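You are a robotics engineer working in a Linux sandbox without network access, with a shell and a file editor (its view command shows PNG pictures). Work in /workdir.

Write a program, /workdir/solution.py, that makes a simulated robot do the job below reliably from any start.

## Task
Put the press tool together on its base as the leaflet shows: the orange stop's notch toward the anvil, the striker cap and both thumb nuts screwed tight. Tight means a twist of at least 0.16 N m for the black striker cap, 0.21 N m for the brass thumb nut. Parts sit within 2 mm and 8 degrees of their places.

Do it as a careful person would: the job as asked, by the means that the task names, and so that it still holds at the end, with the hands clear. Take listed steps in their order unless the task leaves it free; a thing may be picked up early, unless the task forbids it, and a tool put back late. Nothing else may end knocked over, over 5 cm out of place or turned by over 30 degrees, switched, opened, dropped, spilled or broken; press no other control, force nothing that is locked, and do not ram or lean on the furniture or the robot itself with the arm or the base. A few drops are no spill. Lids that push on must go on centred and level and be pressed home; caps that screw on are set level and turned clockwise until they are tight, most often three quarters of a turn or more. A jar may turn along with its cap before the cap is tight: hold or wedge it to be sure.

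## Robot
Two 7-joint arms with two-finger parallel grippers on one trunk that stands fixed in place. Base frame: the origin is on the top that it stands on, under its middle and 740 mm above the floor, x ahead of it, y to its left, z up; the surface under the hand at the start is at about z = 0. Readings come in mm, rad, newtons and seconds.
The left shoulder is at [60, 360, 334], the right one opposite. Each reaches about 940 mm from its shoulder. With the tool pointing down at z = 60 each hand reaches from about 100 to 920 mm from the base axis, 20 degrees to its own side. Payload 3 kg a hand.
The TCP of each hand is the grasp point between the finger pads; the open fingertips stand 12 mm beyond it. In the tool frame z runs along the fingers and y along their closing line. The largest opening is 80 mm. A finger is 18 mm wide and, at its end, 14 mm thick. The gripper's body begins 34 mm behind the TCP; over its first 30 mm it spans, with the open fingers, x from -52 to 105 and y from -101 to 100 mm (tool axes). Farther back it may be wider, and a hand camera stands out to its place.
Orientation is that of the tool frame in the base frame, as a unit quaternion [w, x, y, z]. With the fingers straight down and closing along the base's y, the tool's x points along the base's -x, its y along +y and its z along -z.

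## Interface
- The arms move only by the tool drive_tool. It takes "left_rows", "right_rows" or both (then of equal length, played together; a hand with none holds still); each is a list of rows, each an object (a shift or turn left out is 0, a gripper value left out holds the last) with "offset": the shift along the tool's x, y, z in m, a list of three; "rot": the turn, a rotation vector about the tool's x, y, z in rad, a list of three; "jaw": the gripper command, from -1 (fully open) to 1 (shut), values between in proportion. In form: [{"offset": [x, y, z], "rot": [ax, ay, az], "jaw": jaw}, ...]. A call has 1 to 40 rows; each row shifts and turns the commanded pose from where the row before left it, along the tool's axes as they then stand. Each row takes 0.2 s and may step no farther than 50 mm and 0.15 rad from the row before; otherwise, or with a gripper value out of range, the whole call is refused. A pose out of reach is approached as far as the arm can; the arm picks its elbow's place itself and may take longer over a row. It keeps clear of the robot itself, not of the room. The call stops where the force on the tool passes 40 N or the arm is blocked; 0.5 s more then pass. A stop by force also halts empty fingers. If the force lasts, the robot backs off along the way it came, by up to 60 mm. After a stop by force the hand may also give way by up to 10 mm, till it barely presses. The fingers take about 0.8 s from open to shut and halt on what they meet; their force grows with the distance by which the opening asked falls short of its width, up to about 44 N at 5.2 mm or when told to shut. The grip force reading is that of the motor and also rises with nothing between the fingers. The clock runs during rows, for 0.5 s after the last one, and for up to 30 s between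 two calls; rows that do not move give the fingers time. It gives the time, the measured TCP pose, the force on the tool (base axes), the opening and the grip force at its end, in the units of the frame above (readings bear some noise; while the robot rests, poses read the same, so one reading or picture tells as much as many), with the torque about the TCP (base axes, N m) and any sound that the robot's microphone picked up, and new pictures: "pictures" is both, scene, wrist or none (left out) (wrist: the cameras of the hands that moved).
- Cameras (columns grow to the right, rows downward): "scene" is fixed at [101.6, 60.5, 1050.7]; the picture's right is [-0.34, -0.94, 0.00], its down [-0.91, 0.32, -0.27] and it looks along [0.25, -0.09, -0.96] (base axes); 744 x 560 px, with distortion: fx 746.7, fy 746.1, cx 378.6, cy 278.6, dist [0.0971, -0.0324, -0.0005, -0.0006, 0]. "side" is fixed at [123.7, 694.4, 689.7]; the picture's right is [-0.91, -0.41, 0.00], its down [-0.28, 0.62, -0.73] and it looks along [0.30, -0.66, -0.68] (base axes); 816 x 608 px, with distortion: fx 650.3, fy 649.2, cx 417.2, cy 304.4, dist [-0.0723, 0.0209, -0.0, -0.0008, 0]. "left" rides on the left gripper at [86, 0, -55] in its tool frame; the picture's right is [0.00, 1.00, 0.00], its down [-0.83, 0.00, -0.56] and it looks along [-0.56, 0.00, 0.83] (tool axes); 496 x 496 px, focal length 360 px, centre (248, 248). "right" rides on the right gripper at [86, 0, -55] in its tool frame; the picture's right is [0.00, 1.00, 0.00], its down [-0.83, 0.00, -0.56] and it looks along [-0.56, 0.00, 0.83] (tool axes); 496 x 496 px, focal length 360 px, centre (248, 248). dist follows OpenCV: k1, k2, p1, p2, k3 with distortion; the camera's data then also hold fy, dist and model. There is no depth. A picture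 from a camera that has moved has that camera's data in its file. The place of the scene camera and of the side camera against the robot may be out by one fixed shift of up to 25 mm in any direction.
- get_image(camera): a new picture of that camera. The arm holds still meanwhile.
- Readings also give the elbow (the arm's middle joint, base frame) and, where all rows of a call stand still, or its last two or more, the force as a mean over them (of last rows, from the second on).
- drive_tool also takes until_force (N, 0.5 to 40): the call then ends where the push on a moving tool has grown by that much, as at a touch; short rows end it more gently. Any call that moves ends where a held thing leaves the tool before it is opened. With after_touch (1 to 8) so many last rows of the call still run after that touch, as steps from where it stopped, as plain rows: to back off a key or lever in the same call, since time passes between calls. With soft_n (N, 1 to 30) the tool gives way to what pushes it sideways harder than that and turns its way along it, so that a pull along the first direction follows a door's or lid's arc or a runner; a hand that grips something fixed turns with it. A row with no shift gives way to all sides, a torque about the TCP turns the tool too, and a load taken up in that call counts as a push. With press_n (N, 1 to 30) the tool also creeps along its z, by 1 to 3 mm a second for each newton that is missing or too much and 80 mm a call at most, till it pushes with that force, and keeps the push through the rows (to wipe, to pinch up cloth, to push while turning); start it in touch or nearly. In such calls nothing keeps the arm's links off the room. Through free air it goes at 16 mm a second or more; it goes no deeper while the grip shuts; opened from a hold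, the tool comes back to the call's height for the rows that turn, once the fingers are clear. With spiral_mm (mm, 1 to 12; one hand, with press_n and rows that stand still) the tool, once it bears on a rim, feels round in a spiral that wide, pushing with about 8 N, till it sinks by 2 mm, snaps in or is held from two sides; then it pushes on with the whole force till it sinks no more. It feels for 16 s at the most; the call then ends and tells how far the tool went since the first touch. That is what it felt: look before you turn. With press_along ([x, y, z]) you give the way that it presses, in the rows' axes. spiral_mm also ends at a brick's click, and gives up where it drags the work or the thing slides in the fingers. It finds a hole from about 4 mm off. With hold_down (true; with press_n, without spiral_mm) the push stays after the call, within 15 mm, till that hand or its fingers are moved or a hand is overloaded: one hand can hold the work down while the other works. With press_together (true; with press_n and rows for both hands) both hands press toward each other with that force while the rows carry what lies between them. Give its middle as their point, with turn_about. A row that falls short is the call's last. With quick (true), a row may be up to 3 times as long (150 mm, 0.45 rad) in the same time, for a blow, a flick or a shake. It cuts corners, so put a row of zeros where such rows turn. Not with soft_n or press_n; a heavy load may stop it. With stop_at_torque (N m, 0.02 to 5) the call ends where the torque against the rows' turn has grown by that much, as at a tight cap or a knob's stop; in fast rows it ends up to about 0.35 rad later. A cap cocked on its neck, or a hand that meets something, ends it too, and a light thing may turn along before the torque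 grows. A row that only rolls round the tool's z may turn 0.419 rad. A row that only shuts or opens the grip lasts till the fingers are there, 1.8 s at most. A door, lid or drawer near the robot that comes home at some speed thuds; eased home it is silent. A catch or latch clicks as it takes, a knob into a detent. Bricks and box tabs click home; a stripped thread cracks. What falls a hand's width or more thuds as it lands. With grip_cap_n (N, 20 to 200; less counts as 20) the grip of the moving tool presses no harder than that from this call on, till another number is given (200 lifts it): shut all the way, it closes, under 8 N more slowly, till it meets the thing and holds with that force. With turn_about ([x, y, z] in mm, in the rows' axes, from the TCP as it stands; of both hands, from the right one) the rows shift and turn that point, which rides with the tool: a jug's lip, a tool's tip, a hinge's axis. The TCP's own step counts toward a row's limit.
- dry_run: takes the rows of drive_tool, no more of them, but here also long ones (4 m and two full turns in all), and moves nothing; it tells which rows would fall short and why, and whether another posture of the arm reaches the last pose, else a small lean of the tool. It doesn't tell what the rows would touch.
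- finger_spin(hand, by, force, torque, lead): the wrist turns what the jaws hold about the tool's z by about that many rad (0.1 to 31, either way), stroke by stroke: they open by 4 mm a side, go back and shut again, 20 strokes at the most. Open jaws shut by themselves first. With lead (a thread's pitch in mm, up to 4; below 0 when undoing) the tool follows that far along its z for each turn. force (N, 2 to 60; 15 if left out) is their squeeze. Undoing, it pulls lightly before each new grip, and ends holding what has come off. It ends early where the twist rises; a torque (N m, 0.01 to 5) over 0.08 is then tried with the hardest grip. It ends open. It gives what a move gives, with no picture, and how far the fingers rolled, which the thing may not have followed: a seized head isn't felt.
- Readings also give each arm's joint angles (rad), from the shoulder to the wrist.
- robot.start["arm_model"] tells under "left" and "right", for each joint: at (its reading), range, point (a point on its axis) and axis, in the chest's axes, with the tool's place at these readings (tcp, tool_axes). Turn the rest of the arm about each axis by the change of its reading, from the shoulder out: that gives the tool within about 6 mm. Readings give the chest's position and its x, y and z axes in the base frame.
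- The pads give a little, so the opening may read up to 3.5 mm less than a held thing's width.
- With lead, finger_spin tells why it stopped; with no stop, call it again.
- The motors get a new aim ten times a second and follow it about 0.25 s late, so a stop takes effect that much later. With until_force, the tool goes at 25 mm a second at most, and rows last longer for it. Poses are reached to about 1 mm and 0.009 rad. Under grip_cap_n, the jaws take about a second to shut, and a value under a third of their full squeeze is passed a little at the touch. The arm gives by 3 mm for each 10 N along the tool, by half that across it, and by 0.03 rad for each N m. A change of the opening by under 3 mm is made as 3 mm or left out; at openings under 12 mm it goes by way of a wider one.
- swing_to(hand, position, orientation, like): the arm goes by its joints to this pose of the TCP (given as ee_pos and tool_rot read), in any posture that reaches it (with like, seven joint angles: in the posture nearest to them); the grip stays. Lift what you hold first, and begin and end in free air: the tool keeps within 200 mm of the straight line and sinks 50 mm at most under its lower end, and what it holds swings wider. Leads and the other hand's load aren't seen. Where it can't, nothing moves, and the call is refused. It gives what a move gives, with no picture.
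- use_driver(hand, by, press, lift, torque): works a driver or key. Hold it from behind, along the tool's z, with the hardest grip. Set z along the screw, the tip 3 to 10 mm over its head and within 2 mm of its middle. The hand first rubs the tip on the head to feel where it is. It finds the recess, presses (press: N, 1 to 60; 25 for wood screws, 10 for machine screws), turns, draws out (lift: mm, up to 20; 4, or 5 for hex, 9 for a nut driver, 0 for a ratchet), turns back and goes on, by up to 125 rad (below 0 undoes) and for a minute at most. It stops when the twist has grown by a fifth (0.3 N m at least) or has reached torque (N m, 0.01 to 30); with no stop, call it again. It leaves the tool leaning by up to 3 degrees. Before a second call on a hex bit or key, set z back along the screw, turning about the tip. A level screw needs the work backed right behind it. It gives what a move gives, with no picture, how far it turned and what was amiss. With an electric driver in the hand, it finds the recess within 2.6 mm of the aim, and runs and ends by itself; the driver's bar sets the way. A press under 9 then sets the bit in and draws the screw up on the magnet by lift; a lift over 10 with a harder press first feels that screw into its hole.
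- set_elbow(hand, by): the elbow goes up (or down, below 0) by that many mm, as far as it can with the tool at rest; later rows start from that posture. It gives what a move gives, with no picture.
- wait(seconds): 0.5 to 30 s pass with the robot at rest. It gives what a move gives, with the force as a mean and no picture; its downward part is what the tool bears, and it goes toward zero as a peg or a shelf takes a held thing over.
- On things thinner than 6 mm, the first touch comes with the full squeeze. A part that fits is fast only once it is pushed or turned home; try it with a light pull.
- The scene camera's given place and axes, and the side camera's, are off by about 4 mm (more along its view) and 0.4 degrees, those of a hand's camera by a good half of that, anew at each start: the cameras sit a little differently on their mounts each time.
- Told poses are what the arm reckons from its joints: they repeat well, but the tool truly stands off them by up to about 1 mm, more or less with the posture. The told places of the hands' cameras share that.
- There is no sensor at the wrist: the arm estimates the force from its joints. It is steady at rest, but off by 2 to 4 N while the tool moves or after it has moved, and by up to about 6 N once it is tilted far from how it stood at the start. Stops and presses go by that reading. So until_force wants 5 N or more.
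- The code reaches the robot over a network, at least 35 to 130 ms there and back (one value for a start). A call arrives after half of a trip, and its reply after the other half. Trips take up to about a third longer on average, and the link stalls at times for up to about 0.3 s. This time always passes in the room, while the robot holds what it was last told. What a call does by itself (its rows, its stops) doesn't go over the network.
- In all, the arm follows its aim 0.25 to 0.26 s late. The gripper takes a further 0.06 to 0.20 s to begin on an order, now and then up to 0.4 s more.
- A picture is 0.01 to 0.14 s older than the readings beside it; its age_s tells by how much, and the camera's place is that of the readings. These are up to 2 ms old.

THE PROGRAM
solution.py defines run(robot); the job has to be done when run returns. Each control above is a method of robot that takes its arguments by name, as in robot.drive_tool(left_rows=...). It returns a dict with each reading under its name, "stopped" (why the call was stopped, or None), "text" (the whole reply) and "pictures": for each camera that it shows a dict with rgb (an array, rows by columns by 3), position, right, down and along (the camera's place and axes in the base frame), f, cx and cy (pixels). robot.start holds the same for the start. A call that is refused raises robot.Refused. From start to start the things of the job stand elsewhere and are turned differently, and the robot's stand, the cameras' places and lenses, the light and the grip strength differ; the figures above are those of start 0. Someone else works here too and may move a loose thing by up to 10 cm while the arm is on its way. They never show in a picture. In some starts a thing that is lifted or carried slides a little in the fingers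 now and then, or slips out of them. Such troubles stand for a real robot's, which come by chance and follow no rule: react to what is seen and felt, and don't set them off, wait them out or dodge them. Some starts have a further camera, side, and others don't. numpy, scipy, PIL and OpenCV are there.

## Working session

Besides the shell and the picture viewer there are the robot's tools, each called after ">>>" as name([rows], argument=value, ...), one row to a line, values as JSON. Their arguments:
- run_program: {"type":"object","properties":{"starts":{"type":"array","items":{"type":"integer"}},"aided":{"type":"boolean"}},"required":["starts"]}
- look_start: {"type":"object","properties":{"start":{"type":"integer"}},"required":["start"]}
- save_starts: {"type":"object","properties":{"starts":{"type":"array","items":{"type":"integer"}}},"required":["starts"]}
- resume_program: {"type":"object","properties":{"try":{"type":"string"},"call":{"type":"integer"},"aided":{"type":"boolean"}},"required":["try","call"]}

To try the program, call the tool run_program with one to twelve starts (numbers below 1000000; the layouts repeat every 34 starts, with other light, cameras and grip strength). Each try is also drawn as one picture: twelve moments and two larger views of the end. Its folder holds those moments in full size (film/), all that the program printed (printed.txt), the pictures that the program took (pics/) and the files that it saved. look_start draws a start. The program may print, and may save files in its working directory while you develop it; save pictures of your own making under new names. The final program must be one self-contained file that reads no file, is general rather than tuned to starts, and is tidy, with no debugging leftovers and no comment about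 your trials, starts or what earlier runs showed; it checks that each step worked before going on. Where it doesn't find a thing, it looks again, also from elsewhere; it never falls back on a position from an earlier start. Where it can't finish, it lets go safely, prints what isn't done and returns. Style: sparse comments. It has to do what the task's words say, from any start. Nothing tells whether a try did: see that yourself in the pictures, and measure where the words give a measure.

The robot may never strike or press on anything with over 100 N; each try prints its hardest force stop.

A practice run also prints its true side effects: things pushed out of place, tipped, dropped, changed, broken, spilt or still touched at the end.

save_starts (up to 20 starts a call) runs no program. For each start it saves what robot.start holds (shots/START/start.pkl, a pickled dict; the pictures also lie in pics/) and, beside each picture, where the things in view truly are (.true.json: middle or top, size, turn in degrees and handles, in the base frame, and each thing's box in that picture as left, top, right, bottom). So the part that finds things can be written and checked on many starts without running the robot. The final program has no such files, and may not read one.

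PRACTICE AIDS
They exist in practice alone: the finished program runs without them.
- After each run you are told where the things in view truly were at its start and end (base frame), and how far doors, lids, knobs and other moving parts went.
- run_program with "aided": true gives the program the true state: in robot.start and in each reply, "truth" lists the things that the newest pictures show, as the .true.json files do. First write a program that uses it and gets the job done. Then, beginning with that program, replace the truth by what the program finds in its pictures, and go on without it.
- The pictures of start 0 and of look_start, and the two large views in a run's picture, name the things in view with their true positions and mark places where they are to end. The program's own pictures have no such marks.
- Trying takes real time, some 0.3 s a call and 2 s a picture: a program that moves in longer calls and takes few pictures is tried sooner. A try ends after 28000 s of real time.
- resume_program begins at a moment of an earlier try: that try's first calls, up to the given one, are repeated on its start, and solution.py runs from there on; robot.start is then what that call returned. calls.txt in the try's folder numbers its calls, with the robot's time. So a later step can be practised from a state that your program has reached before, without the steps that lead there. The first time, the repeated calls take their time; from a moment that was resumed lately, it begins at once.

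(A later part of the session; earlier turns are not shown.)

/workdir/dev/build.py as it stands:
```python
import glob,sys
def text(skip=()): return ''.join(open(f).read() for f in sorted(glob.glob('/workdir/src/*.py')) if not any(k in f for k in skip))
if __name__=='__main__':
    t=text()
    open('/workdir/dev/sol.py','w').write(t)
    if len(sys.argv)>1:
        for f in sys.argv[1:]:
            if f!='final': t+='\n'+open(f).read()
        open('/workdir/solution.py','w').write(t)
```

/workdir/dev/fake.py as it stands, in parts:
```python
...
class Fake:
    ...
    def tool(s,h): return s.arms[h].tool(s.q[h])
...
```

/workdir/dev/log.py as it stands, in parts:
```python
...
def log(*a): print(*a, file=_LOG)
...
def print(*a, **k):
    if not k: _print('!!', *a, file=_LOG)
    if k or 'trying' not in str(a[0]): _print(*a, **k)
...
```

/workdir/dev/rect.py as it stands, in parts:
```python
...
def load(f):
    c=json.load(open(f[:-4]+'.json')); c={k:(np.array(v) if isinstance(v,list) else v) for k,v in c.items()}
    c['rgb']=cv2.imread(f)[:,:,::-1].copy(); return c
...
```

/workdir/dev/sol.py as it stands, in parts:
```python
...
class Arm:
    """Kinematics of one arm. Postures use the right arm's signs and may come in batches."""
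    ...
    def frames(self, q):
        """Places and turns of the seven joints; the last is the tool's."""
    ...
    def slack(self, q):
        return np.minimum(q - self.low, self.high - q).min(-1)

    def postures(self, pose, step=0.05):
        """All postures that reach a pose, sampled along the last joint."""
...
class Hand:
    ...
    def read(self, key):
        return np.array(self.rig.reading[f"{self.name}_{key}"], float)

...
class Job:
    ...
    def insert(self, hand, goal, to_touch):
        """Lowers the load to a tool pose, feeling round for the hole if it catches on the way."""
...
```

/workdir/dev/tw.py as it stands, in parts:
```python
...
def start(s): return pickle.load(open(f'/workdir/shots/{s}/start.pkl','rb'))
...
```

```bash
cd /workdir; for d in runs/01[1-5]_*; do python3 - "$d" <<'E'
import sys,re
d=sys.argv[1]
try: L=open(d+'/log.txt').read().split('\n')
except: sys.exit()
seen=set(); prev=None
for l in L:
    if 'REFUSED' in l:
        k=l.split('moved')[-1] if 'moved' in l else l[-150:]
        if k not in seen:
            seen.add(k); print(d[5:], l.split('REFUSED')[0].strip(), l.split('REFUSED')[1][:42].replace('swing_to it found no way there; nothing m',''), k, '| from', re.sub(r' F .*','',prev.strip()) if prev else '')
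    elif l.startswith('  #') and ' pic ' not in l: prev=l
E
done | cut -c1-230; cat dev/oracle.py | head -60; head -c 1500 runs/015_start70/calls.txt
```

```text
012_start0 #170    [419.4  14.3 224.5] [0.68, -0.0, 0.3, 2.51, 1.65, -0.07, -1.22] | from #169 t318.4 drive l [225.4 261.9  86.9]
012_start1 #172    [139.  153.7 225.4] [1.39, -0.02, 0.03, 2.51, -0.01, 0.35, 0.01] | from #171 t339.6 drive r [ 216.1 -158.9   93. ]
012_start1 #177    [139.  153.7 173.4] [1.39, 0.1, 0.02, 2.53, -0.02, 0.21, 0.03] | from #176 t344.4 drive r [ 216.4 -158.5  137.8]
012_start1 #182    [314.6 210.   91.8] [1.33, 0.55, -0.16, 2.0, -0.41, 0.52, 1.55] | from #181 t349.3 drive r [ 216.6 -158.9  182.3]
012_start1 #238    [ 513.6 -280.   145.1] [0.7, 0.08, -0.55, 2.58, -1.92, 0.3, 0.58] | from #181 t349.3 drive r [ 216.6 -158.9  182.3]
012_start1 #239    [ 531.1 -180.8  252.7] [0.89, -0.11, -0.64, 2.49, -2.12, 0.16, 0.45] | from #181 t349.3 drive r [ 216.6 -158.9  182.3]
012_start1 #240    [407.3  33.3 269.2] [0.94, -0.11, -0.14, 2.52, -1.01, 0.27, 1.04] | from #181 t349.3 drive r [ 216.6 -158.9  182.3]
012_start1 #241    [ 592.7 -235.6  385.4] [0.8, -0.31, -0.56, 2.42, -1.16, 0.47, 0.57] | from #181 t349.3 drive r [ 216.6 -158.9  182.3]
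012_start1 #242    [243.2 -36.4 135.4] [1.27, -0.09, -0.35, 2.8, -1.87, 0.21, 1.02] | from #181 t349.3 drive r [ 216.6 -158.9  182.3]
012_start1 #243    [ 555.7 -323.1  336.4] [0.06, -0.33, 0.03, 2.59, -0.98, 0.43, 0.54] | from #181 t349.3 drive r [ 216.6 -158.9  182.3]
012_start1 #244    [ 622.7 -315.1  330.3] [0.18, -0.11, -0.03, 2.37, -1.37, 0.59, 0.65] | from #181 t349.3 drive r [ 216.6 -158.9  182.3]
012_start1 #246    [ 567.7 -248.2  345.2] [0.51, -0.01, -0.12, 2.07, -0.55, 1.3, 0.7] | from #245 t540.2 swing r [228.7 -88.5 163.6]
012_start1 #247    [449.7 -69.4 241. ] [0.93, -0.14, -0.27, 2.57, -0.81, 0.49, 0.36] | from #245 t540.2 swing r [228.7 -88.5 163.6]
012_start1 #248    [ 471.7 -132.7  288.2] [1.09, -0.09, -0.28, 2.4, -1.03, 1.23, 0.54] | from #245 t540.2 swing r [228.7 -88.5 163.6]
012_start1 #249    [572.5 -70.7 369.6] [0.85, -0.02, -0.28, 2.06, -0.34, 0.89, 0.26] | from #245 t540.2 swing r [228.7 -88.5 163.6]
012_start1 #250    [395.3 -55.1 315.4] [1.0, -0.39, -0.23, 2.59, -0.35, 0.69, 0.39] | from #245 t540.2 swing r [228.7 -88.5 163.6]
012_start3 #32    [282.9 216.3 137.7] [-0.44, 0.07, 1.21, 2.64, 2.76, -0.48, -3.29] | from #31 t102.9 swing l [315.9 -27.8 188.6]
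012_start3 #33    [437.3 298.5 124. ] [-0.19, 0.25, 0.71, 2.56, 1.95, -0.48, -3.06] | from #31 t102.9 swing l [315.9 -27.8 188.6]
012_start3 #34    [281.9 183.  157.6] [0.41, -0.03, 0.7, 2.73, 2.41, -0.48, -2.71] | from #31 t102.9 swing l [315.9 -27.8 188.6]
012_start3 #480    [305.9 -29.5 209.5] [0.91, -0.21, 0.02, 2.66, 0.01, 0.69, -0.41] | from #479 t728.2 drive r [ 275.3 -201.9   78. ]
012_start3 #485    [305.9 -29.5 157.5] [0.91, -0.07, 0.02, 2.69, 0.0, 0.53, -0.41] | from #484 t732.7 drive r [ 276.2 -202.   122.9]
012_start3 #490    [319.4 313.3 261.5] [0.53, 0.53, 0.73, 1.87, 1.01, 0.33, -0.01] | from #489 t736.2 drive r [ 275.6 -202.3  161.4]
012_start3 #491    [455.3  77.  203.1] [0.24, 0.25, 0.66, 2.31, 1.03, 0.15, -0.65] | from #489 t736.2 drive r [ 275.6 -202.3  161.4]
012_start3 #492    [450.6 125.8 163.8] [0.46, 0.44, 0.36, 2.04, 0.78, 0.66, -0.37] | from #489 t736.2 drive r [ 275.6 -202.3  161.4]
012_start3 #493    [445.6 215.9 166.5] [0.56, 0.57, 0.42, 1.87, 0.38, 0.47, -0.04] | from #489 t736.2 drive r [ 275.6 -202.3  161.4]
012_start3 #494    [400.  160.8 160. ] [0.18, 0.52, 0.84, 2.19, 0.78, 0.17, -0.31] | from #489 t736.2 drive r [ 275.6 -202.3  161.4]
012_start3 #495    [527.5 118.6 226.9] [0.79, 0.34, 0.03, 2.06, 0.62, 0.3, -0.28] | from #489 t736.2 drive r [ 275.6 -202.3  161.4]
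012_start3 #496    [508.9 310.8 247.8] [0.8, 0.68, 0.22, 1.53, 0.72, 0.35, -0.45] | from #489 t736.2 drive r [ 275.6 -202.3  161.4]
012_start3 #497    [387.  126.6 224.6] [0.73, 0.21, 0.2, 2.12, 0.32, 0.75, -0.67] | from #489 t736.2 drive r [ 275.6 -202.3  161.4]
012_start3 #498    [481.9 205.4 132.2] [0.43, 0.69, 0.56, 1.95, 0.44, 0.03, -0.23] | from #489 t736.2 drive r [ 275.6 -202.3  161.4]
012_start3 #499    [396.1 232.1 277.5] [0.94, 0.28, 0.12, 2.05, 0.07, 0.29, -0.78] | from #489 t736.2 drive r [ 275.6 -202.3  161.4]
012_start3 #500    [379.4 118.1 112.1] [0.48, 0.5, 0.4, 2.07, 0.53, 0.75, -0.36] | from #489 t736.2 drive r [ 275.6 -202.3  161.4]
012_start3 #501    [503.7 198.9 291.6] [0.74, 0.34, 0.19, 1.94, 0.48, 0.29, -0.59] | from #489 t736.2 drive r [ 275.6 -202.3  161.4]
012_start3 #502    [400.8 164.6 162.1] [0.4, 0.44, 0.59, 2.14, 0.56, 0.34, -0.22] | from #489 t736.2 drive r [ 275.6 -202.3  161.4]
012_start3 #503    [305.7 336.5 366.5] [0.81, 0.34, 0.44, 1.8, 0.92, 0.43, -0.42] | from #489 t736.2 drive r [ 275.6 -202.3  161.4]
012_start3 #504    [497.9 165.  121.9] [0.61, 0.61, 0.28, 1.9, 1.26, 0.36, -0.49] | from #489 t736.2 drive r [ 275.6 -202.3  161.4]
012_start3 #505    [411.2 203.5 134.3] [0.86, 0.51, 0.15, 2.03, 0.02, 0.25, -1.01] | from #489 t736.2 drive r [ 275.6 -202.3  161.4]
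012_start3 #506    [542.6 115.6 290.7] [0.53, 0.29, 0.24, 1.92, 0.19, 0.61, -0.52] | from #489 t736.2 drive r [ 275.6 -202.3  161.4]
012_start3 #507    [368.6 271.4 163.9] [0.67, 0.6, 0.5, 1.92, 0.83, 0.19, -0.34] | from #489 t736.2 drive r [ 275.6 -202.3  161.4]
012_start3 #508    [479.3 253.7 184.6] [0.82, 0.62, 0.14, 1.7, 0.83, 0.51, -0.62] | from #489 t736.2 drive r [ 275.6 -202.3  161.4]
012_start3 #509    [378.3 171.4 162.3] [0.67, 0.38, 0.37, 2.16, 0.79, 0.32, -0.53] | from #489 t736.2 drive r [ 275.6 -202.3  161.4]
012_start3 #510    [474.9 109.6 206.2] [1.08, 0.3, -0.24, 2.12, 0.14, 0.47, -0.25] | from #489 t736.2 drive r [ 275.6 -202.3  161.4]
012_start3 #511    [342.3 265.  193.1] [0.69, 0.5, 0.45, 1.92, 0.51, 0.46, -0.29] | from #489 t736.2 drive r [ 275.6 -202.3  161.4]
012_start3 #512    [473.6 200.4 113.2] [0.15, 0.87, 0.81, 1.86, 0.88, 0.3, -0.41] | from #489 t736.2 drive r [ 275.6 -202.3  161.4]
012_start3 #513    [330.9 292.4 258.1] [0.67, 0.43, 0.55, 1.95, 0.7, 0.26, -0.7] | from #489 t736.2 drive r [ 275.6 -202.3  161.4]
012_start3 #514    [368.  239.4 110.3] [1.11, 0.6, -0.03, 1.88, 0.61, 0.47, -0.68] | from #489 t736.2 drive r [ 275.6 -202.3  161.4]
012_start3 #515    [478.5 260.6 160.9] [0.68, 0.71, 0.26, 1.63, 1.06, 0.62, -0.54] | from #489 t736.2 drive r [ 275.6 -202.3  161.4]
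012_start3 #516    [349.5 221.8 142.1] [1.12, 0.46, 0.03, 2.13, 0.34, 0.1, -0.78] | from #489 t736.2 drive r [ 275.6 -202.3  161.4]
012_start3 #517    [333.8 343.8 181.3] [0.77, 0.7, 0.52, 1.73, 0.98, 0.21, -0.65] | from #489 t736.2 drive r [ 275.6 -202.3  161.4]
012_start3 #518    [424.7 241.4 144.2] [0.74, 0.61, 0.35, 1.95, 0.53, 0.06, -0.08] | from #489 t736.2 drive r [ 275.6 -202.3  161.4]
012_start3 #519    [382.7 157.9 184.6] [0.05, 0.51, 1.02, 2.22, 1.15, 0.11, -0.31] | from #489 t736.2 drive r [ 275.6 -202.3  161.4]
012_start3 #520    [440.8 255.  130.9] [0.46, 0.76, 0.59, 1.79, 0.69, 0.32, -0.08] | from #489 t736.2 drive r [ 275.6 -202.3  161.4]
012_start3 #521    [467.4 165.2 222.6] [0.37, 0.39, 0.58, 2.08, 0.83, 0.26, -0.04] | from #489 t736.2 drive r [ 275.6 -202.3  161.4]
012_start3 #522    [462.4 241.4 344.9] [0.82, 0.3, 0.17, 1.86, 0.0, 0.4, -0.54] | from #489 t736.2 drive r [ 275.6 -202.3  161.4]
012_start3 #523    [509.1  24.7 215. ] [0.28, 0.2, 0.42, 2.26, 0.62, 0.42, -0.51] | from #489 t736.2 drive r [ 275.6 -202.3  161.4]
012_start3 #524    [393.6 149.5 164.2] [0.34, 0.41, 0.7, 2.25, 0.79, 0.09, -0.2] | from #489 t736.2 drive r [ 275.6 -202.3  161.4]
012_start3 #525    [356.9 276.9 177.9] [0.94, 0.55, 0.14, 1.8, 0.96, 0.64, -0.17] | from #489 t736.2 drive r [ 275.6 -202.3  161.4]
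012_start3 #526    [559.7 107.  219.9] [0.78, 0.39, -0.01, 1.99, 0.69, 0.33, -0.25] | from #489 t736.2 drive r [ 275.6 -202.3  161.4]
012_start3 #527    [426.4 250.2 236.4] [0.43, 0.52, 0.63, 1.89, 0.9, 0.36, -0.58] | from #489 t736.2 drive r [ 275.6 -202.3  161.4]
012_start3 #528    [446.8 120.9 119.4] [0.45, 0.5, 0.42, 2.1, 0.39, 0.41, -0.25] | from #489 t736.2 drive r [ 275.6 -202.3  161.4]
012_start3 #529    [304.8 343.6 136.6] [0.93, 0.73, 0.37, 1.73, 0.83, 0.22, -0.69] | from #489 t736.2 drive r [ 275.6 -202.3  161.4]
012_start3 #530    [479.6  70.5 117.3] [0.59, 0.44, 0.18, 2.13, 0.79, 0.47, -0.64] | from #489 t736.2 drive r [ 275.6 -202.3  161.4]
012_start3 #531    [266.  309.5 172.6] [0.98, 0.54, 0.29, 1.88, 0.95, 0.41, 0.13] | from #489 t736.2 drive r [ 275.6 -202.3  161.4]
012_start3 #532    [281.3 264.3 245.1] [0.95, 0.31, 0.24, 2.02, 1.05, 0.54, -0.2] | from #489 t736.2 drive r [ 275.6 -202.3  161.4]
012_start3 #533    [463.   84.  176.4] [0.63, 0.29, 0.26, 2.32, 0.54, 0.08, -0.49] | from #489 t736.2 drive r [ 275.6 -202.3  161.4]
012_start3 #534    [457.7 221.2 259. ] [0.44, 0.44, 0.53, 1.9, 0.87, 0.47, -0.12] | from #489 t736.2 drive r [ 275.6 -202.3  161.4]
012_start3 #535    [331.2 102.6 186.3] [0.13, 0.25, 1.04, 2.42, 1.42, -0.02, 0.04] | from #489 t736.2 drive r [ 275.6 -202.3  161.4]
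012_start3 #536    [315.4 249.6 301. ] [0.75, 0.2, 0.46, 2.13, 0.62, 0.24, -0.42] | from #489 t736.2 drive r [ 275.6 -202.3  161.4]
012_start3 #538    [375.  219.8  77.5] [1.07, 0.68, -0.0, 1.77, 0.0, 0.69, -0.5] | from #537 t786.4 swing r [507.3  86.4 176.7]
012_start3 #547    [542.7  99.4 224.8] [0.38, 0.36, 0.42, 2.08, 0.67, 0.24, 0.08] | from #537 t786.4 swing r [507.3  86.4 176.7]
012_start3 #548    [452.4 108.9 290.3] [0.47, 0.12, 0.33, 2.15, 0.92, 0.67, -0.28] | from #537 t786.4 swing r [507.3  86.4 176.7]
012_start3 #549    [525.3 -63.5 389.6] [0.24, -0.01, 0.21, 1.95, 0.4, 1.26, -0.34] | from #537 t786.4 swing r [507.3  86.4 176.7]
012_start3 #550    [511.5  16.1 503.4] [0.04, -0.03, 0.57, 1.71, 0.26, 1.3, 0.23] | from #537 t786.4 swing r [507.3  86.4 176.7]
012_start3 #551    [ 552.5 -239.8  302.9] [-0.36, -0.1, 0.58, 2.25, 0.12, 0.99, 0.1] | from #537 t786.4 swing r [507.3  86.4 176.7]
012_start3 #552    [ 580.4 -218.8  355.2] [-0.34, -0.06, 0.55, 2.07, 0.17, 1.11, 0.19] | from #537 t786.4 swing r [507.3  86.4 176.7]
012_start3 #553    [636.1 -77.1 345.2] [-0.18, 0.1, 0.59, 2.11, 1.01, 0.54, -0.18] | from #537 t786.4 swing r [507.3  86.4 176.7]
012_start3 #554    [ 593.5 -343.7  506.8] [-0.32, -0.29, 0.3, 2.02, 0.15, 1.09, -0.05] | from #537 t786.4 swing r [507.3  86.4 176.7]
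012_start3 #555    [418.3 -58.2 625.7] [0.7, -0.35, 0.0, 1.75, 0.0, 1.5, 0.0] | from #537 t786.4 swing r [507.3  86.4 176.7]
012_start3 #559    [ 635.4 -355.8  629.3] [-0.3, -0.31, 0.21, 1.93, 0.47, 0.82, -0.18] | from #537 t786.4 swing r [507.3  86.4 176.7]
012_start3 #560    [ 601.8 -397.7  475.2] [-0.61, -0.25, 0.51, 2.01, 0.07, 1.09, -0.07] | from #537 t786.4 swing r [507.3  86.4 176.7]
012_start3 #561    [ 655.  -347.8  579.1] [-0.17, -0.22, 0.13, 1.91, 0.33, 0.85, -0.05] | from #537 t786.4 swing r [507.3  86.4 176.7]
012_start3 #562    [ 668.7 -296.2  602.2] [-0.44, -0.18, 0.48, 1.79, 0.17, 0.89, -0.16] | from #537 t786.4 swing r [507.3  86.4 176.7]
012_start3 #563    [333.7 131.7 213.7] [0.81, 0.14, 0.2, 2.28, 0.66, 0.59, -0.52] | from #537 t786.4 swing r [507.3  86.4 176.7]
012_start3 #564    [253.3 143.9 302.4] [1.33, 0.06, -0.25, 2.08, 0.43, 1.13, 0.14] | from #537 t786.4 swing r [507.3  86.4 176.7]
012_start3 #565    [350.7  36.5 393.9] [0.86, -0.14, -0.05, 2.06, 0.33, 1.36, -0.03] | from #537 t786.4 swing r [507.3  86.4 176.7]
012_start3 #566    [206.6 152.9 487.3] [1.38, -0.1, -0.12, 1.79, 0.09, 1.43, -0.02] | from #537 t786.4 swing r [507.3  86.4 176.7]
012_start3 #567    [490.7 157.5 331.3] [0.41, 0.39, 0.39, 1.63, 0.45, 1.13, -0.12] | from #537 t786.4 swing r [507.3  86.4 176.7]
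012_start3 #568    [ 480.  -260.5  502.6] [-0.03, -0.25, 0.17, 1.87, 0.15, 1.74, -0.28] | from #537 t786.4 swing r [507.3  86.4 176.7]
012_start3 #569    [427.7 102.8 718.6] [0.6, -0.06, 0.33, 1.33, -0.11, 1.32, -0.27] | from #537 t786.4 swing r [507.3  86.4 176.7]
012_start9 #184    [348.6 -33.4 225.1] [0.77, -0.17, 0.08, 2.57, 0.02, 0.74, -0.06] | from #183 t336.4 drive r [ 286.3 -368.9   92.2]
012_start9 #189    [348.7 -33.5 173.1] [0.79, -0.05, 0.06, 2.6, 0.01, 0.59, -0.31] | from #188 t341.3 drive r [ 286.3 -369.   137.3]
012_start9 #194    [522.7  34.  250.9] [0.18, 0.17, 0.59, 2.3, 0.84, 0.15, 0.15] | from #193 t346.4 drive r [ 286.4 -369.4  168.7]
015_start70 #49    [ 350.9 -444.6  118. ] [0.36, 0.24, -0.74, 2.49, -2.79, -0.5, 0.26] | from #48 t108.7 swing r [ 498.9 -528.4  144.1]
015_start70 #52    [ 348.4 -429.7  135.1] [0.11, 0.13, -0.51, 2.53, -2.79, -0.5, 0.13] | from #48 t108.7 swing r [ 498.9 -528.4  144.1]
015_start70 #55    [ 479.1 -428.6  148.3] [0.1, 0.11, -0.54, 2.59, -1.84, -0.21, -0.16] | from #54 t113.1 drive r [ 499.2 -528.2  189.1]
015_start70 #356    [ 351.4 -447.5  171. ] [0.79, -1.2, -1.33, 2.9, -1.25, 1.27, -2.96] | from #355 t544.1 drive r [ 352.  -447.1  155.4]
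015_start72 #212    [264.2 -48.1 224. ] [1.07, -0.11, 0.04, 2.51, 0.01, 0.75, -1.78] | from #211 t342.2 swing l [124.6 -76.7 178.4]
015_start72 #236    [361.4 141.4 142.3] [-0.01, -0.11, 0.91, 2.85, 1.41, 0.02, -1.24] | from #235 t376.1 swing l [164.9 151.1 128.2]
015_start72 #237    [431.  178.6 170.7] [-0.04, -0.14, 0.67, 2.79, 1.18, 0.14, -1.41] | from #235 t376.1 swing l [164.9 151.1 128.2]
015_start72 #238    [358.2 105.5 158. ] [-0.16, -0.06, 1.2, 2.77, 1.59, -0.16, -1.53] | from #235 t376.1 swing l [164.9 151.1 128.2]
015_start72 #240    [323.1 -52.5 195.6] [0.18, 0.01, 0.96, 2.57, 1.4, 0.1, -1.08] | from #239 t378.3 swing l [145.3 112.3 150.8]
015_start72 #242    [ 186.7 -116.9  195.6] [0.25, 0.02, 1.18, 2.56, 1.38, 0.1, -1.25] | from #241 t380.1 wait r [ 528.2 -359.8  626. ]
015_start72 #243    [ 303.4 -136.7  197.1] [0.38, 0.21, 0.85, 2.38, 1.38, 0.04, -0.56] | from #241 t380.1 wait r [ 528.2 -359.8  626. ]
015_start72 #244    [342.2 -81.  208.5] [-0.13, 0.12, 1.23, 2.49, 1.3, 0.09, -1.01] | from #241 t380.1 wait r [ 528.2 -359.8  626. ]
015_start72 #245    [ 191.5 -113.   197.4] [0.12, 0.01, 1.31, 2.56, 1.42, 0.1, -1.03] | from #241 t380.1 wait r [ 528.2 -359.8  626. ]
015_start72 #248    [474.9 440.2  74.2] [-0.17, 0.21, -0.02, 2.64, 0.01, 0.29, -1.25] | from #247 t385.9 swing l [352.7 192.8 117.4]
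015_start72 #254    [498.1 273.5 114.4] [-0.62, 0.22, 0.92, 2.68, 0.92, -0.05, -1.79] | from #253 t390.8 drive l [352.6 193.2 162.1]
015_start72 #255    [480.7 256.5 116. ] [-0.59, 0.18, 0.95, 2.72, 0.91, -0.05, -1.78] | from #253 t390.8 drive l [352.6 193.2 162.1]
015_start76 #174    [144.2 -65.2  92. ] [-0.6, 0.43, 1.58, 2.92, -1.11, 0.49, -1.1] | from #173 t278.6 swing r [235.4 -12.1 140.8]
015_start83 #230    [ 485.9 -563.1  188.8] [0.32, 0.14, -0.98, 2.41, -2.11, -0.23, 0.93] | from #229 t389.0 swing r [ 546.5 -519.2  150.9]
015_start83 #231    [ 559.2 -559.   173. ] [0.1, 0.3, -0.69, 2.31, -1.7, -0.24, 0.64] | from #229 t389.0 swing r [ 546.5 -519.2  150.9]
015_start83 #232    [ 490.  -485.2  173.2] [0.48, 0.3, -1.05, 2.36, -2.1, -0.51, 0.89] | from #229 t389.0 swing r [ 546.5 -519.2  150.9]
015_start83 #233    [ 450.6 -457.   160.7] [0.37, 0.19, -0.98, 2.56, -1.9, -0.51, 0.1] | from #229 t389.0 swing r [ 546.5 -519.2  150.9]
015_start89 #164    [332.3 -17.9 115.2] [0.38, 0.21, 0.65, 2.58, 1.17, 0.1, 0.15] | from #163 t289.2 drive l [278.5 178.8  55.7]
015_start89 #170    [358.4 -12.2 141.8] [0.24, 0.16, 0.77, 2.57, 1.28, 0.05, 0.02] | from #169 t294.0 drive l [278.  179.  100.5]
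015_start89 #176    [442.1  14.9 131.9] [0.32, 0.28, 0.56, 2.42, 1.43, -0.05, -0.64] | from #175 t298.9 drive l [278.4 178.5 145.5]
015_start89 #182    [444.2  13.  139.6] [0.24, 0.28, 0.65, 2.42, 1.43, -0.07, -0.64] | from #181 t303.7 drive l [278.2 178.5 155.9]
015_start90 #45    [201.1 103.5 118. ] [0.22, 0.27, 0.98, 2.54, 2.67, -0.5, -0.75] | from #44 t112.3 swing l [232.4 -79.   86. ]
015_start90 #51    [233.8 -74.3 131. ] [0.69, 0.27, 0.72, 2.44, 1.81, -0.23, 0.36] | from #50 t117.2 drive l [232.4 -79.5 131.7]
015_start90 #52    [219.8 -96.  134.6] [0.8, 0.28, 0.66, 2.42, 1.76, -0.23, 0.61] | from #50 t117.2 drive l [232.4 -79.5 131.7]
015_start90 #53    [283.8 -80.6 131.6] [0.87, 0.3, 0.46, 2.37, 1.8, -0.23, 0.66] | from #50 t117.2 drive l [232.4 -79.5 131.7]
015_start90 #54    [136.7 -30.7 143. ] [0.47, 0.36, 1.13, 2.4, 2.28, -0.51, 0.3] | from #50 t117.2 drive l [232.4 -79.5 131.7]
015_start90 #121    [172.2 254.7  73.2] [1.4, 0.63, -0.1, 1.89, 0.79, 0.75, -2.1] | from #120 t204.4 swing r [270.8  36.7 132.2]
015_start90 #233    [243.5  40.1 132.6] [0.88, 0.06, 0.31, 2.65, 1.26, 0.28, -1.51] | from #232 t351.5 drive r [ 206.9 -220.7   60.1]
015_start91 #220    [141.1 171.6  74. ] [1.78, 0.16, -0.79, 2.81, -2.64, -0.24, 0.92] | from #219 t324.3 swing l [471.1 163.1 195. ]
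015_start91 #241    [204.8  76.4  92.2] [0.58, 0.12, 0.16, 2.78, -1.96, -0.15, -2.4] | from #240 t350.2 drive l [152.3 176.4  74.5]
015_start99 #140    [ 425.3 -244.3  145.3] [0.81, -0.12, -0.68, 2.82, -1.44, 0.17, -0.19] | from #139 t229.6 drive r [ 300.7 -390.    85.5]
015_start99 #141    [ 418.3 -111.1  146.3] [1.01, 0.04, -0.56, 2.67, -1.45, 0.07, -0.19] | from #139 t229.6 drive r [ 300.7 -390.    85.5]
015_start99 #142    [ 392.4 -211.2  124.6] [0.83, -0.04, -0.66, 2.84, -1.46, 0.02, -0.34] | from #139 t229.6 drive r [ 300.7 -390.    85.5]
015_start99 #143    [ 447.5 -163.8  129.8] [1.0, 0.08, -0.65, 2.67, -1.31, 0.12, -0.26] | from #139 t229.6 drive r [ 300.7 -390.    85.5]
015_start99 #146    [ 391.  -162.3  139.5] [1.37, -0.05, -1.08, 2.77, -1.63, 0.01, 0.34] | from #145 t234.3 drive r [ 301.3 -389.8  131. ]
015_start99 #147    [ 481.6 -299.9  161.7] [1.06, -0.06, -1.11, 2.7, -1.58, 0.08, 0.16] | from #145 t234.3 drive r [ 301.3 -389.8  131. ]
015_start99 #148    [346.  -70.6 143.8] [1.33, 0.0, -0.76, 2.72, -1.6, -0.01, 0.22] | from #145 t234.3 drive r [ 301.3 -389.8  131. ]
015_start99 #149    [ 466.6 -238.4  169.4] [1.29, -0.14, -1.2, 2.7, -1.71, 0.13, 0.24] | from #145 t234.3 drive r [ 301.3 -389.8  131. ]
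015_start99 #508    [ 488.9 -208.   119.5] [0.69, 0.16, -0.49, 2.6, -1.29, 0.05, -1.99] | from #507 t666.0 drive r [ 329.3 -458.    78.2]
015_start99 #509    [ 413.9 -201.4  126.8] [0.65, -0.02, -0.37, 2.76, -1.59, 0.15, -1.64] | from #507 t666.0 drive r [ 329.3 -458.    78.2]
015_start99 #510    [ 494.2 -250.3  109.9] [0.66, 0.19, -0.55, 2.62, -1.26, 0.01, -1.67] | from #507 t666.0 drive r [ 329.3 -458.    78.2]
015_start99 #511    [ 271.5 -135.5   88. ] [0.66, 0.04, -0.16, 2.9, -1.59, -0.04, -1.48] | from #507 t666.0 drive r [ 329.3 -458.    78.2]
015_start99 #514    [ 471.3 -380.7  188.5] [0.47, -0.19, -0.75, 2.75, -1.68, 0.08, -1.4] | from #513 t670.7 drive r [ 329.2 -458.4  123.1]
015_start99 #517    [334.4 -50.8 156.3] [1.07, -0.1, -0.27, 2.79, -0.53, 0.27, -1.87] | from #516 t674.9 swing r [ 373.2 -208.8  118. ]
015_start99 #518    [346.6 -49.6 147.8] [1.04, -0.04, -0.27, 2.77, -0.55, 0.22, -1.91] | from #516 t674.9 swing r [ 373.2 -208.8  118. ]
015_start99 #519    [336.4 -50.2 156.7] [1.03, -0.09, -0.23, 2.78, -0.55, 0.27, -1.85] | from #516 t674.9 swing r [ 373.2 -208.8  118. ]
015_start99 #522    [297.4 -81.9 136.6] [1.24, -0.02, -0.69, 2.78, -1.75, -0.12, -2.18] | from #521 t679.1 drive r [ 373.  -209.4  163.3]
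015_start99 #527    [297.2 -81.8 136.7] [1.24, -0.02, -0.69, 2.78, -1.75, -0.12, -2.18] | from #526 t681.9 wait r [ 373.1 -209.4  163.3]
import sys; sys.path.insert(0,'/workdir/dev')
from fake import *
S0=start(2); arms={h:Arm(S0['arm_model'][h],S0['chest position']) for h in('left','right')}
arm,other=arms['right'],arms['left']
room=Room(); room.right_wall=-5000; room.back_wall=5000
qo=np.array(S0['left_joint angles'])*other.signs
OWN=Obstacles([arm_mount(arm.shoulder,0.)]); OTH=Obstacles([arm_mount(other.shoulder,0.)]); MS=Obstacles([Thing('m',t.pose,0.,t.shape) for t in MAST])
def feats(tool,gap=42):
    b=lambda O,B:O.gap(tool(B[:,:3])[None],B[:,3])[0]
    F=finger_balls(gap); f=dict(own=b(OWN,HAND_BODY),ownf=b(OWN,F),mast=b(MS,HAND_BODY),mastf=b(MS,F),oth=b(OTH,HAND_BODY),othf=b(OTH,F))
    q=arm.postures(tool,.03); q=q[(arm.slack(q)>.05)&(q[:,3]>.62)]
    if not len(q): f['arm']=-99; return f,q
    P=Planner(arm,room,other,qo); g=P.arm_gap(q); f['arm']=g.max(); return f,q[g.argmax()]
if __name__=='__main__':
    import sol; sol.FAR=60.
    OWN=Obstacles([arm_mount(arm.shoulder,0.)]); OTH=Obstacles([arm_mount(other.shoulder,0.)]); MS=Obstacles([Thing('m',t.pose,0.,t.shape) for t in MAST])
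    rng=np.random.default_rng(1); want=dict(own=130,ownf=40,mast=110,mastf=30,oth=70,othf=20,arm=130); out=[]
    import time; t0=time.time()
    while any(want.values()) and time.time()-t0<400:
        c=rng.choice([k for k,v in want.items() if v]); ctr=dict(o=arm.shoulder,m=vec(0,0,0),a=arm.shoulder)[c[0]] if c[:2]!='ot' else other.shoulder
        R=rng.uniform(60,260) if c[-1]!='f' else rng.uniform(60,135); phi=rng.uniform(-1.4,1.4) if c[:2]!='ot' else rng.uniform(-1.6,.2)
        z=rng.choice([20,25,35,65,110,130,160]) if c[-1]!='f' else rng.choice([20,25,35,65]); lean=rng.choice([0,0,.35,-.3,-.5,.6,.85,1.05,-.7])
        tool=Pose((ctr[0]+R*np.cos(phi),ctr[1]+R*np.sin(phi),z),rot_z(rng.uniform(0,6.3))@TOOL_DOWN@rot_y(lean))
        O=dict(own=OWN,mas=MS,oth=OTH).get(c[:3]); B=finger_balls(42) if c[-1]=='f' else HAND_BODY
        if O:
            g=O.gap(tool(B[:,:3])[None],B[:,3])[0]
            if not (0<g<(50 if c=='oth' else 38 if c[-1]!='f' else 25)): continue
        f,q=feats(tool); ok=dict(own=26 if c=='ownf' else 35,ownf=10,mast=25,mastf=10,oth=40 if c=='othf' else 47,othf=15,arm=0)
        if all(f[k]>ok[k] for k in ok if k!=c) and (c!='arm' or -28<f['arm']<6): want[c]-=1; out.append((c,tool.pos,tool.rot,lean,f,q))
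    print(want); pickle.dump(out,open('/tmp/queries.pkl','wb'))
1 2.5 s drive_tool
2 4.4 s drive_tool
3 7.5 s swing_to
4 9.1 s swing_to
5 9.2 s get_image
6 11.2 s swing_to
7 11.3 s get_image
8 15.8 s swing_to
9 15.8 s get_image
10 17.9 s swing_to
11 17.9 s get_image
12 22.5 s swing_to
13 22.6 s get_image
14 24.7 s swing_to
15 24.7 s get_image
16 30.0 s swing_to
17 30.0 s get_image
18 32.1 s swing_to
19 34.1 s swing_to
20 34.1 s get_image
21 39.4 s swing_to
22 39.4 s get_image
23 43.4 s swing_to
24 48.1 s swing_to
25 48.1 s get_image
26 53.3 s swing_to
27 53.3 s get_image
28 71.8 s swing_to
29 71.9 s get_image
30 74.5 s swing_to
31 78.2 s swing_to
32 78.2 s get_image
33 82.5 s swing_to
34 82.6 s get_image
35 87.3 s swing_to
36 90.0 s swing_to
37 90.1 s get_image
38 92.8 s drive_tool
39 96.3 s swing_to
40 98.7 s swing_to
41 98.7 s get_image
42 100.3 s drive_tool
43 101.8 s drive_tool
44 101.9 s get_image
45 103.2 s drive_tool
46 104.4 s drive_tool
47 106.1 s swing_to
48 108.7 s swing_to
49 110.7 s wait
50 113.1 s drive_tool
51 115.6 s wait
52 119.5 s swing_to
53 120.6 s drive_tool
54 122.6 s drive_tool
55 123.5 s drive_tool
56 124.7 s drive_tool
57 127.2 s drive_tool
58 129.4 s swing_to
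59 129.5 s get_image
60 130.9 s drive_tool
61 132.5 s drive_tool
62 132.5 s get_image
63 133.5 s drive_tool
64 134.7 s drive_tool
65 135.8 s drive_tool
66 138.4 s swing_to
67 141.0 s swing_to
68 142.0 s swing_to
69 142.0 s get_image
70 143.2 s drive_tool
71 143.3 s get_image
72 144.4 s drive_tool
73 145.9 s drive_tool
74 146.9 s drive_tool
75 146.9 s get_ima
```

```bash
cd /workdir; python3 dev/build.py >/dev/null; cat > /tmp/sv.py <<'E'
import sys,re,glob; sys.path.insert(0,'/workdir/dev')
from fake import *
np.set_printoptions(precision=2,suppress=True,linewidth=200)
S0=start(2); arms={h:Arm(S0['arm_model'][h],S0['chest position']) for h in('left','right')}
print(arms['right'].low,arms['right'].high)
def sv(arm,q):
    places,rots=arm.frames(q)
    axes=np.stack([rots[i,:,1 if i%2 else 2] for i in range(7)])
    J=np.c_[np.cross(axes,places[6]-places)/1000,axes]
    return np.linalg.svd(J)[1][-1]
for d in sorted(glob.glob('runs/015*'))+['runs/012_start0','runs/012_start9']:
    seen=set()
    for l in open(d+'/log.txt'):
        if 'REFUSED swing' in l:
            m=re.findall(r'\[([^\]]*)\]',l); pos=np.array(m[0].split(),float); like=np.array(eval(m[1]))
            if m[1] in seen: continue
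            seen.add(m[1])
            h=min(arms,key=lambda h:np.linalg.norm(arms[h].tool(like*arms[h].signs).pos-pos)); a=arms[h]; q=like*a.signs; T=a.tool(q)
            allq=a.postures(T,.03); s=[sv(a,x) for x in allq]
            print(d[5:],l.split()[0],h[0],pos,q,'sv %.3f'%sv(a,q),'best sv %.3f'%max(s,default=0),'n',len(allq),'tilt %.2f'%np.arccos(-T.rot[2,2]), 'slack %.2f'%a.slack(q))
E
python3 /tmp/sv.py; python3 - <<'E'
import pickle
s=pickle.load(open('/workdir/shots/2/start.pkl','rb')); print(s['arm_model']['left']['range'],s['arm_model']['right']['range'], s['arm_model']['left']['axis'], s['arm_model']['right']['axis'])
E
```

```text
[-2.86 -1.73 -2.86  0.1  -2.86 -0.58 -3.65] [2.86 1.73 2.86 3.04 2.86 3.12 2.08]
015_start70 #49 r [ 350.9 -444.6  118. ] [ 0.36  0.24 -0.74  2.49 -2.79 -0.5   0.26] sv 0.096 best sv 0.156 n 175 tilt 0.01 slack 0.07
015_start70 #52 r [ 348.4 -429.7  135.1] [ 0.11  0.13 -0.51  2.53 -2.79 -0.5   0.13] sv 0.101 best sv 0.134 n 127 tilt 0.11 slack 0.07
015_start70 #55 r [ 479.1 -428.6  148.3] [ 0.1   0.11 -0.54  2.59 -1.84 -0.21 -0.16] sv 0.009 best sv 0.187 n 307 tilt 0.42 slack 0.37
015_start70 #356 r [ 351.4 -447.5  171. ] [ 0.79 -1.2  -1.33  2.9  -1.25  1.27 -2.96] sv 0.140 best sv 0.165 n 76 tilt 0.00 slack 0.14
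015_start72 #212 l [264.2 -48.1 224. ] [-1.07 -0.11 -0.04  2.51 -0.01  0.75  1.78] sv 0.226 best sv 0.225 n 105 tilt 0.01 slack 0.53
015_start72 #236 l [361.4 141.4 142.3] [ 0.01 -0.11 -0.91  2.85 -1.41  0.02  1.24] sv 0.041 best sv 0.164 n 314 tilt 0.36 slack 0.19
015_start72 #237 l [431.  178.6 170.7] [ 0.04 -0.14 -0.67  2.79 -1.18  0.14  1.41] sv 0.076 best sv 0.185 n 271 tilt 0.41 slack 0.25
015_start72 #238 l [358.2 105.5 158. ] [ 0.16 -0.06 -1.2   2.77 -1.59 -0.16  1.53] sv 0.003 best sv 0.168 n 351 tilt 0.44 slack 0.27
015_start72 #240 l [323.1 -52.5 195.6] [-0.18  0.01 -0.96  2.57 -1.4   0.1   1.08] sv 0.071 best sv 0.210 n 252 tilt 0.56 slack 0.47
015_start72 #242 l [ 186.7 -116.9  195.6] [-0.25  0.02 -1.18  2.56 -1.38  0.1   1.25] sv 0.074 best sv 0.212 n 190 tilt 0.57 slack 0.48
015_start72 #243 l [ 303.4 -136.7  197.1] [-0.38  0.21 -0.85  2.38 -1.38  0.04  0.56] sv 0.062 best sv 0.228 n 211 tilt 0.64 slack 0.62
015_start72 #244 l [342.2 -81.  208.5] [ 0.13  0.12 -1.23  2.49 -1.3   0.09  1.01] sv 0.066 best sv 0.221 n 234 tilt 0.62 slack 0.55
015_start72 #245 l [ 191.5 -113.   197.4] [-0.12  0.01 -1.31  2.56 -1.42  0.1   1.03] sv 0.052 best sv 0.212 n 213 tilt 0.57 slack 0.48
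015_start72 #248 l [474.9 440.2  74.2] [ 0.17  0.21  0.02  2.64 -0.01  0.29  1.25] sv 0.205 best sv 0.220 n 113 tilt 0.00 slack 0.40
015_start72 #254 l [498.1 273.5 114.4] [ 0.62  0.22 -0.92  2.68 -0.92 -0.05  1.79] sv 0.060 best sv 0.209 n 288 tilt 0.38 slack 0.36
015_start72 #255 l [480.7 256.5 116. ] [ 0.59  0.18 -0.95  2.72 -0.91 -0.05  1.78] sv 0.053 best sv 0.202 n 288 tilt 0.36 slack 0.32
015_start76 #174 r [144.2 -65.2  92. ] [-0.6   0.43  1.58  2.92 -1.11  0.49 -1.1 ] sv 0.057 best sv 0.160 n 183 tilt 0.01 slack 0.12
015_start83 #230 r [ 485.9 -563.1  188.8] [ 0.32  0.14 -0.98  2.41 -2.11 -0.23  0.93] sv 0.025 best sv 0.204 n 326 tilt 0.53 slack 0.35
015_start83 #231 r [ 559.2 -559.   173. ] [ 0.1   0.3  -0.69  2.31 -1.7  -0.24  0.64] sv 0.013 best sv 0.226 n 258 tilt 0.55 slack 0.34
015_start83 #232 r [ 490.  -485.2  173.2] [ 0.48  0.3  -1.05  2.36 -2.1  -0.51  0.89] sv 0.079 best sv 0.203 n 211 tilt 0.38 slack 0.07
015_start83 #233 r [ 450.6 -457.   160.7] [ 0.37  0.19 -0.98  2.56 -1.9  -0.51  0.1 ] sv 0.063 best sv 0.180 n 244 tilt 0.43 slack 0.07
015_start89 #164 l [332.3 -17.9 115.2] [-0.38  0.21 -0.65  2.58 -1.17  0.1  -0.15] sv 0.076 best sv 0.214 n 185 tilt 0.42 slack 0.46
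015_start89 #170 l [358.4 -12.2 141.8] [-0.24  0.16 -0.77  2.57 -1.28  0.05 -0.02] sv 0.062 best sv 0.213 n 232 tilt 0.47 slack 0.47
015_start89 #176 l [442.1  14.9 131.9] [-0.32  0.28 -0.56  2.42 -1.43 -0.05  0.64] sv 0.037 best sv 0.225 n 205 tilt 0.50 slack 0.53
015_start89 #182 l [444.2  13.  139.6] [-0.24  0.28 -0.65  2.42 -1.43 -0.07  0.64] sv 0.033 best sv 0.225 n 206 tilt 0.51 slack 0.51
015_start90 #45 l [201.1 103.5 118. ] [-0.22  0.27 -0.98  2.54 -2.67 -0.5   0.75] sv 0.079 best sv 0.135 n 93 tilt 0.01 slack 0.08
015_start90 #51 l [233.8 -74.3 131. ] [-0.69  0.27 -0.72  2.44 -1.81 -0.23 -0.36] sv 0.019 best sv 0.211 n 312 tilt 0.43 slack 0.35
015_start90 #52 l [219.8 -96.  134.6] [-0.8   0.28 -0.66  2.42 -1.76 -0.23 -0.61] sv 0.015 best sv 0.215 n 320 tilt 0.45 slack 0.35
015_start90 #53 l [283.8 -80.6 131.6] [-0.87  0.3  -0.46  2.37 -1.8  -0.23 -0.66] sv 0.017 best sv 0.219 n 319 tilt 0.45 slack 0.35
015_start90 #54 l [136.7 -30.7 143. ] [-0.47  0.36 -1.13  2.4  -2.28 -0.51 -0.3 ] sv 0.087 best sv 0.191 n 179 tilt 0.23 slack 0.07
015_start90 #121 r [172.2 254.7  73.2] [ 1.4   0.63 -0.1   1.89  0.79  0.75 -2.1 ] sv 0.186 best sv 0.194 n 89 tilt 0.45 slack 1.10
015_start90 #233 r [243.5  40.1 132.6] [ 0.88  0.06  0.31  2.65  1.26  0.28 -1.51] sv 0.100 best sv 0.203 n 216 tilt 0.45 slack 0.39
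015_start91 #220 l [141.1 171.6  74. ] [-1.78  0.16  0.79  2.81  2.64 -0.24 -0.92] sv 0.038 best sv 0.059 n 116 tilt 0.01 slack 0.22
015_start91 #241 l [204.8  76.4  92.2] [-0.58  0.12 -0.16  2.78  1.96 -0.15  2.4 ] sv 0.010 best sv 0.147 n 253 tilt 0.24 slack 0.26
015_start99 #140 r [ 425.3 -244.3  145.3] [ 0.81 -0.12 -0.68  2.82 -1.44  0.17 -0.19] sv 0.066 best sv 0.170 n 299 tilt 0.40 slack 0.22
015_start99 #141 r [ 418.3 -111.1  146.3] [ 1.01  0.04 -0.56  2.67 -1.45  0.07 -0.19] sv 0.054 best sv 0.195 n 311 tilt 0.44 slack 0.37
015_start99 #142 r [ 392.4 -211.2  124.6] [ 0.83 -0.04 -0.66  2.84 -1.46  0.02 -0.34] sv 0.037 best sv 0.164 n 316 tilt 0.33 slack 0.20
015_start99 #143 r [ 447.5 -163.8  129.8] [ 1.    0.08 -0.65  2.67 -1.31  0.12 -0.26] sv 0.070 best sv 0.200 n 276 tilt 0.41 slack 0.37
015_start99 #146 r [ 391.  -162.3  139.5] [ 1.37 -0.05 -1.08  2.77 -1.63  0.01  0.34] sv 0.031 best sv 0.170 n 405 tilt 0.40 slack 0.27
015_start99 #147 r [ 481.6 -299.9  161.7] [ 1.06 -0.06 -1.11  2.7  -1.58  0.08  0.16] sv 0.049 best sv 0.185 n 363 tilt 0.47 slack 0.34
015_start99 #148 r [346.  -70.6 143.8] [ 1.33  0.   -0.76  2.72 -1.6  -0.01  0.22] sv 0.033 best sv 0.180 n 393 tilt 0.42 slack 0.32
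015_start99 #149 r [ 466.6 -238.4  169.4] [ 1.29 -0.14 -1.2   2.7  -1.71  0.13  0.24] sv 0.044 best sv 0.182 n 419 tilt 0.51 slack 0.34
015_start99 #508 r [ 488.9 -208.   119.5] [ 0.69  0.16 -0.49  2.6  -1.29  0.05 -1.99] sv 0.056 best sv 0.209 n 264 tilt 0.41 slack 0.44
015_start99 #509 r [ 413.9 -201.4  126.8] [ 0.65 -0.02 -0.37  2.76 -1.59  0.15 -1.64] sv 0.061 best sv 0.173 n 336 tilt 0.43 slack 0.28
015_start99 #510 r [ 494.2 -250.3  109.9] [ 0.66  0.19 -0.55  2.62 -1.26  0.01 -1.67] sv 0.049 best sv 0.207 n 278 tilt 0.37 slack 0.42
015_start99 #511 r [ 271.5 -135.5   88. ] [ 0.66  0.04 -0.16  2.9  -1.59 -0.04 -1.48] sv 0.021 best sv 0.144 n 249 tilt 0.20 slack 0.14
015_start99 #514 r [ 471.3 -380.7  188.5] [ 0.47 -0.19 -0.75  2.75 -1.68  0.08 -1.4 ] sv 0.046 best sv 0.172 n 361 tilt 0.54 slack 0.29
015_start99 #517 r [334.4 -50.8 156.3] [ 1.07 -0.1  -0.27  2.79 -0.53  0.27 -1.87] sv 0.134 best sv 0.198 n 168 tilt 0.24 slack 0.25
015_start99 #518 r [346.6 -49.6 147.8] [ 1.04 -0.04 -0.27  2.77 -0.55  0.22 -1.91] sv 0.114 best sv 0.201 n 197 tilt 0.24 slack 0.27
015_start99 #519 r [336.4 -50.2 156.7] [ 1.03 -0.09 -0.23  2.78 -0.55  0.27 -1.85] sv 0.128 best sv 0.198 n 168 tilt 0.25 slack 0.26
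015_start99 #522 r [297.4 -81.9 136.6] [ 1.24 -0.02 -0.69  2.78 -1.75 -0.12 -2.18] sv 0.008 best sv 0.159 n 324 tilt 0.38 slack 0.26
012_start0 #170 l [419.4  14.3 224.5] [-0.68 -0.   -0.3   2.51 -1.65 -0.07  1.22] sv 0.027 best sv 0.210 n 364 tilt 0.63 slack 0.51
012_start9 #184 r [348.6 -33.4 225.1] [ 0.77 -0.17  0.08  2.57  0.02  0.74 -0.06] sv 0.223 best sv 0.225 n 111 tilt 0.00 slack 0.47
012_start9 #189 r [348.7 -33.5 173.1] [ 0.79 -0.05  0.06  2.6   0.01  0.59 -0.31] sv 0.222 best sv 0.221 n 115 tilt 0.00 slack 0.44
012_start9 #194 r [522.7  34.  250.9] [0.18 0.17 0.59 2.3  0.84 0.15 0.15] sv 0.093 best sv 0.226 n 175 tilt 0.63 slack 0.73
[[-2.86234, 2.86234], [-1.72788, 1.72788], [-2.86234, 2.86234], [0.10472, 3.03687], [-2.86234, 2.86234], [-0.57596, 3.12414], [-3.64774, 2.07694]] [[-2.86234, 2.86234], [-1.72788, 1.72788], [-2.86234, 2.86234], [0.10472, 3.03687], [-2.86234, 2.86234], [-0.57596, 3.12414], [-3.64774, 2.07694]] [[0.0, 0.0, -1.0], [0.5266, 0.8501, 0.0], [-0.2472, 0.1531, -0.9568], [0.5912, 0.8062, -0.0237], [-0.6625, 0.5022, 0.5558], [0.6042, 0.7969, 0.0001], [-0.0004, 0.0002, 1.0]] [[0.0, 0.0, 1.0], [0.9991, 0.0433, 0.0], [-0.0166, 0.3827, 0.9237], [0.9997, 0.0232, 0.0083], [0.0244, -0.8779, -0.4783], [0.9996, 0.0278, -0.0001], [0.0, -0.002, -1.0]]
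```

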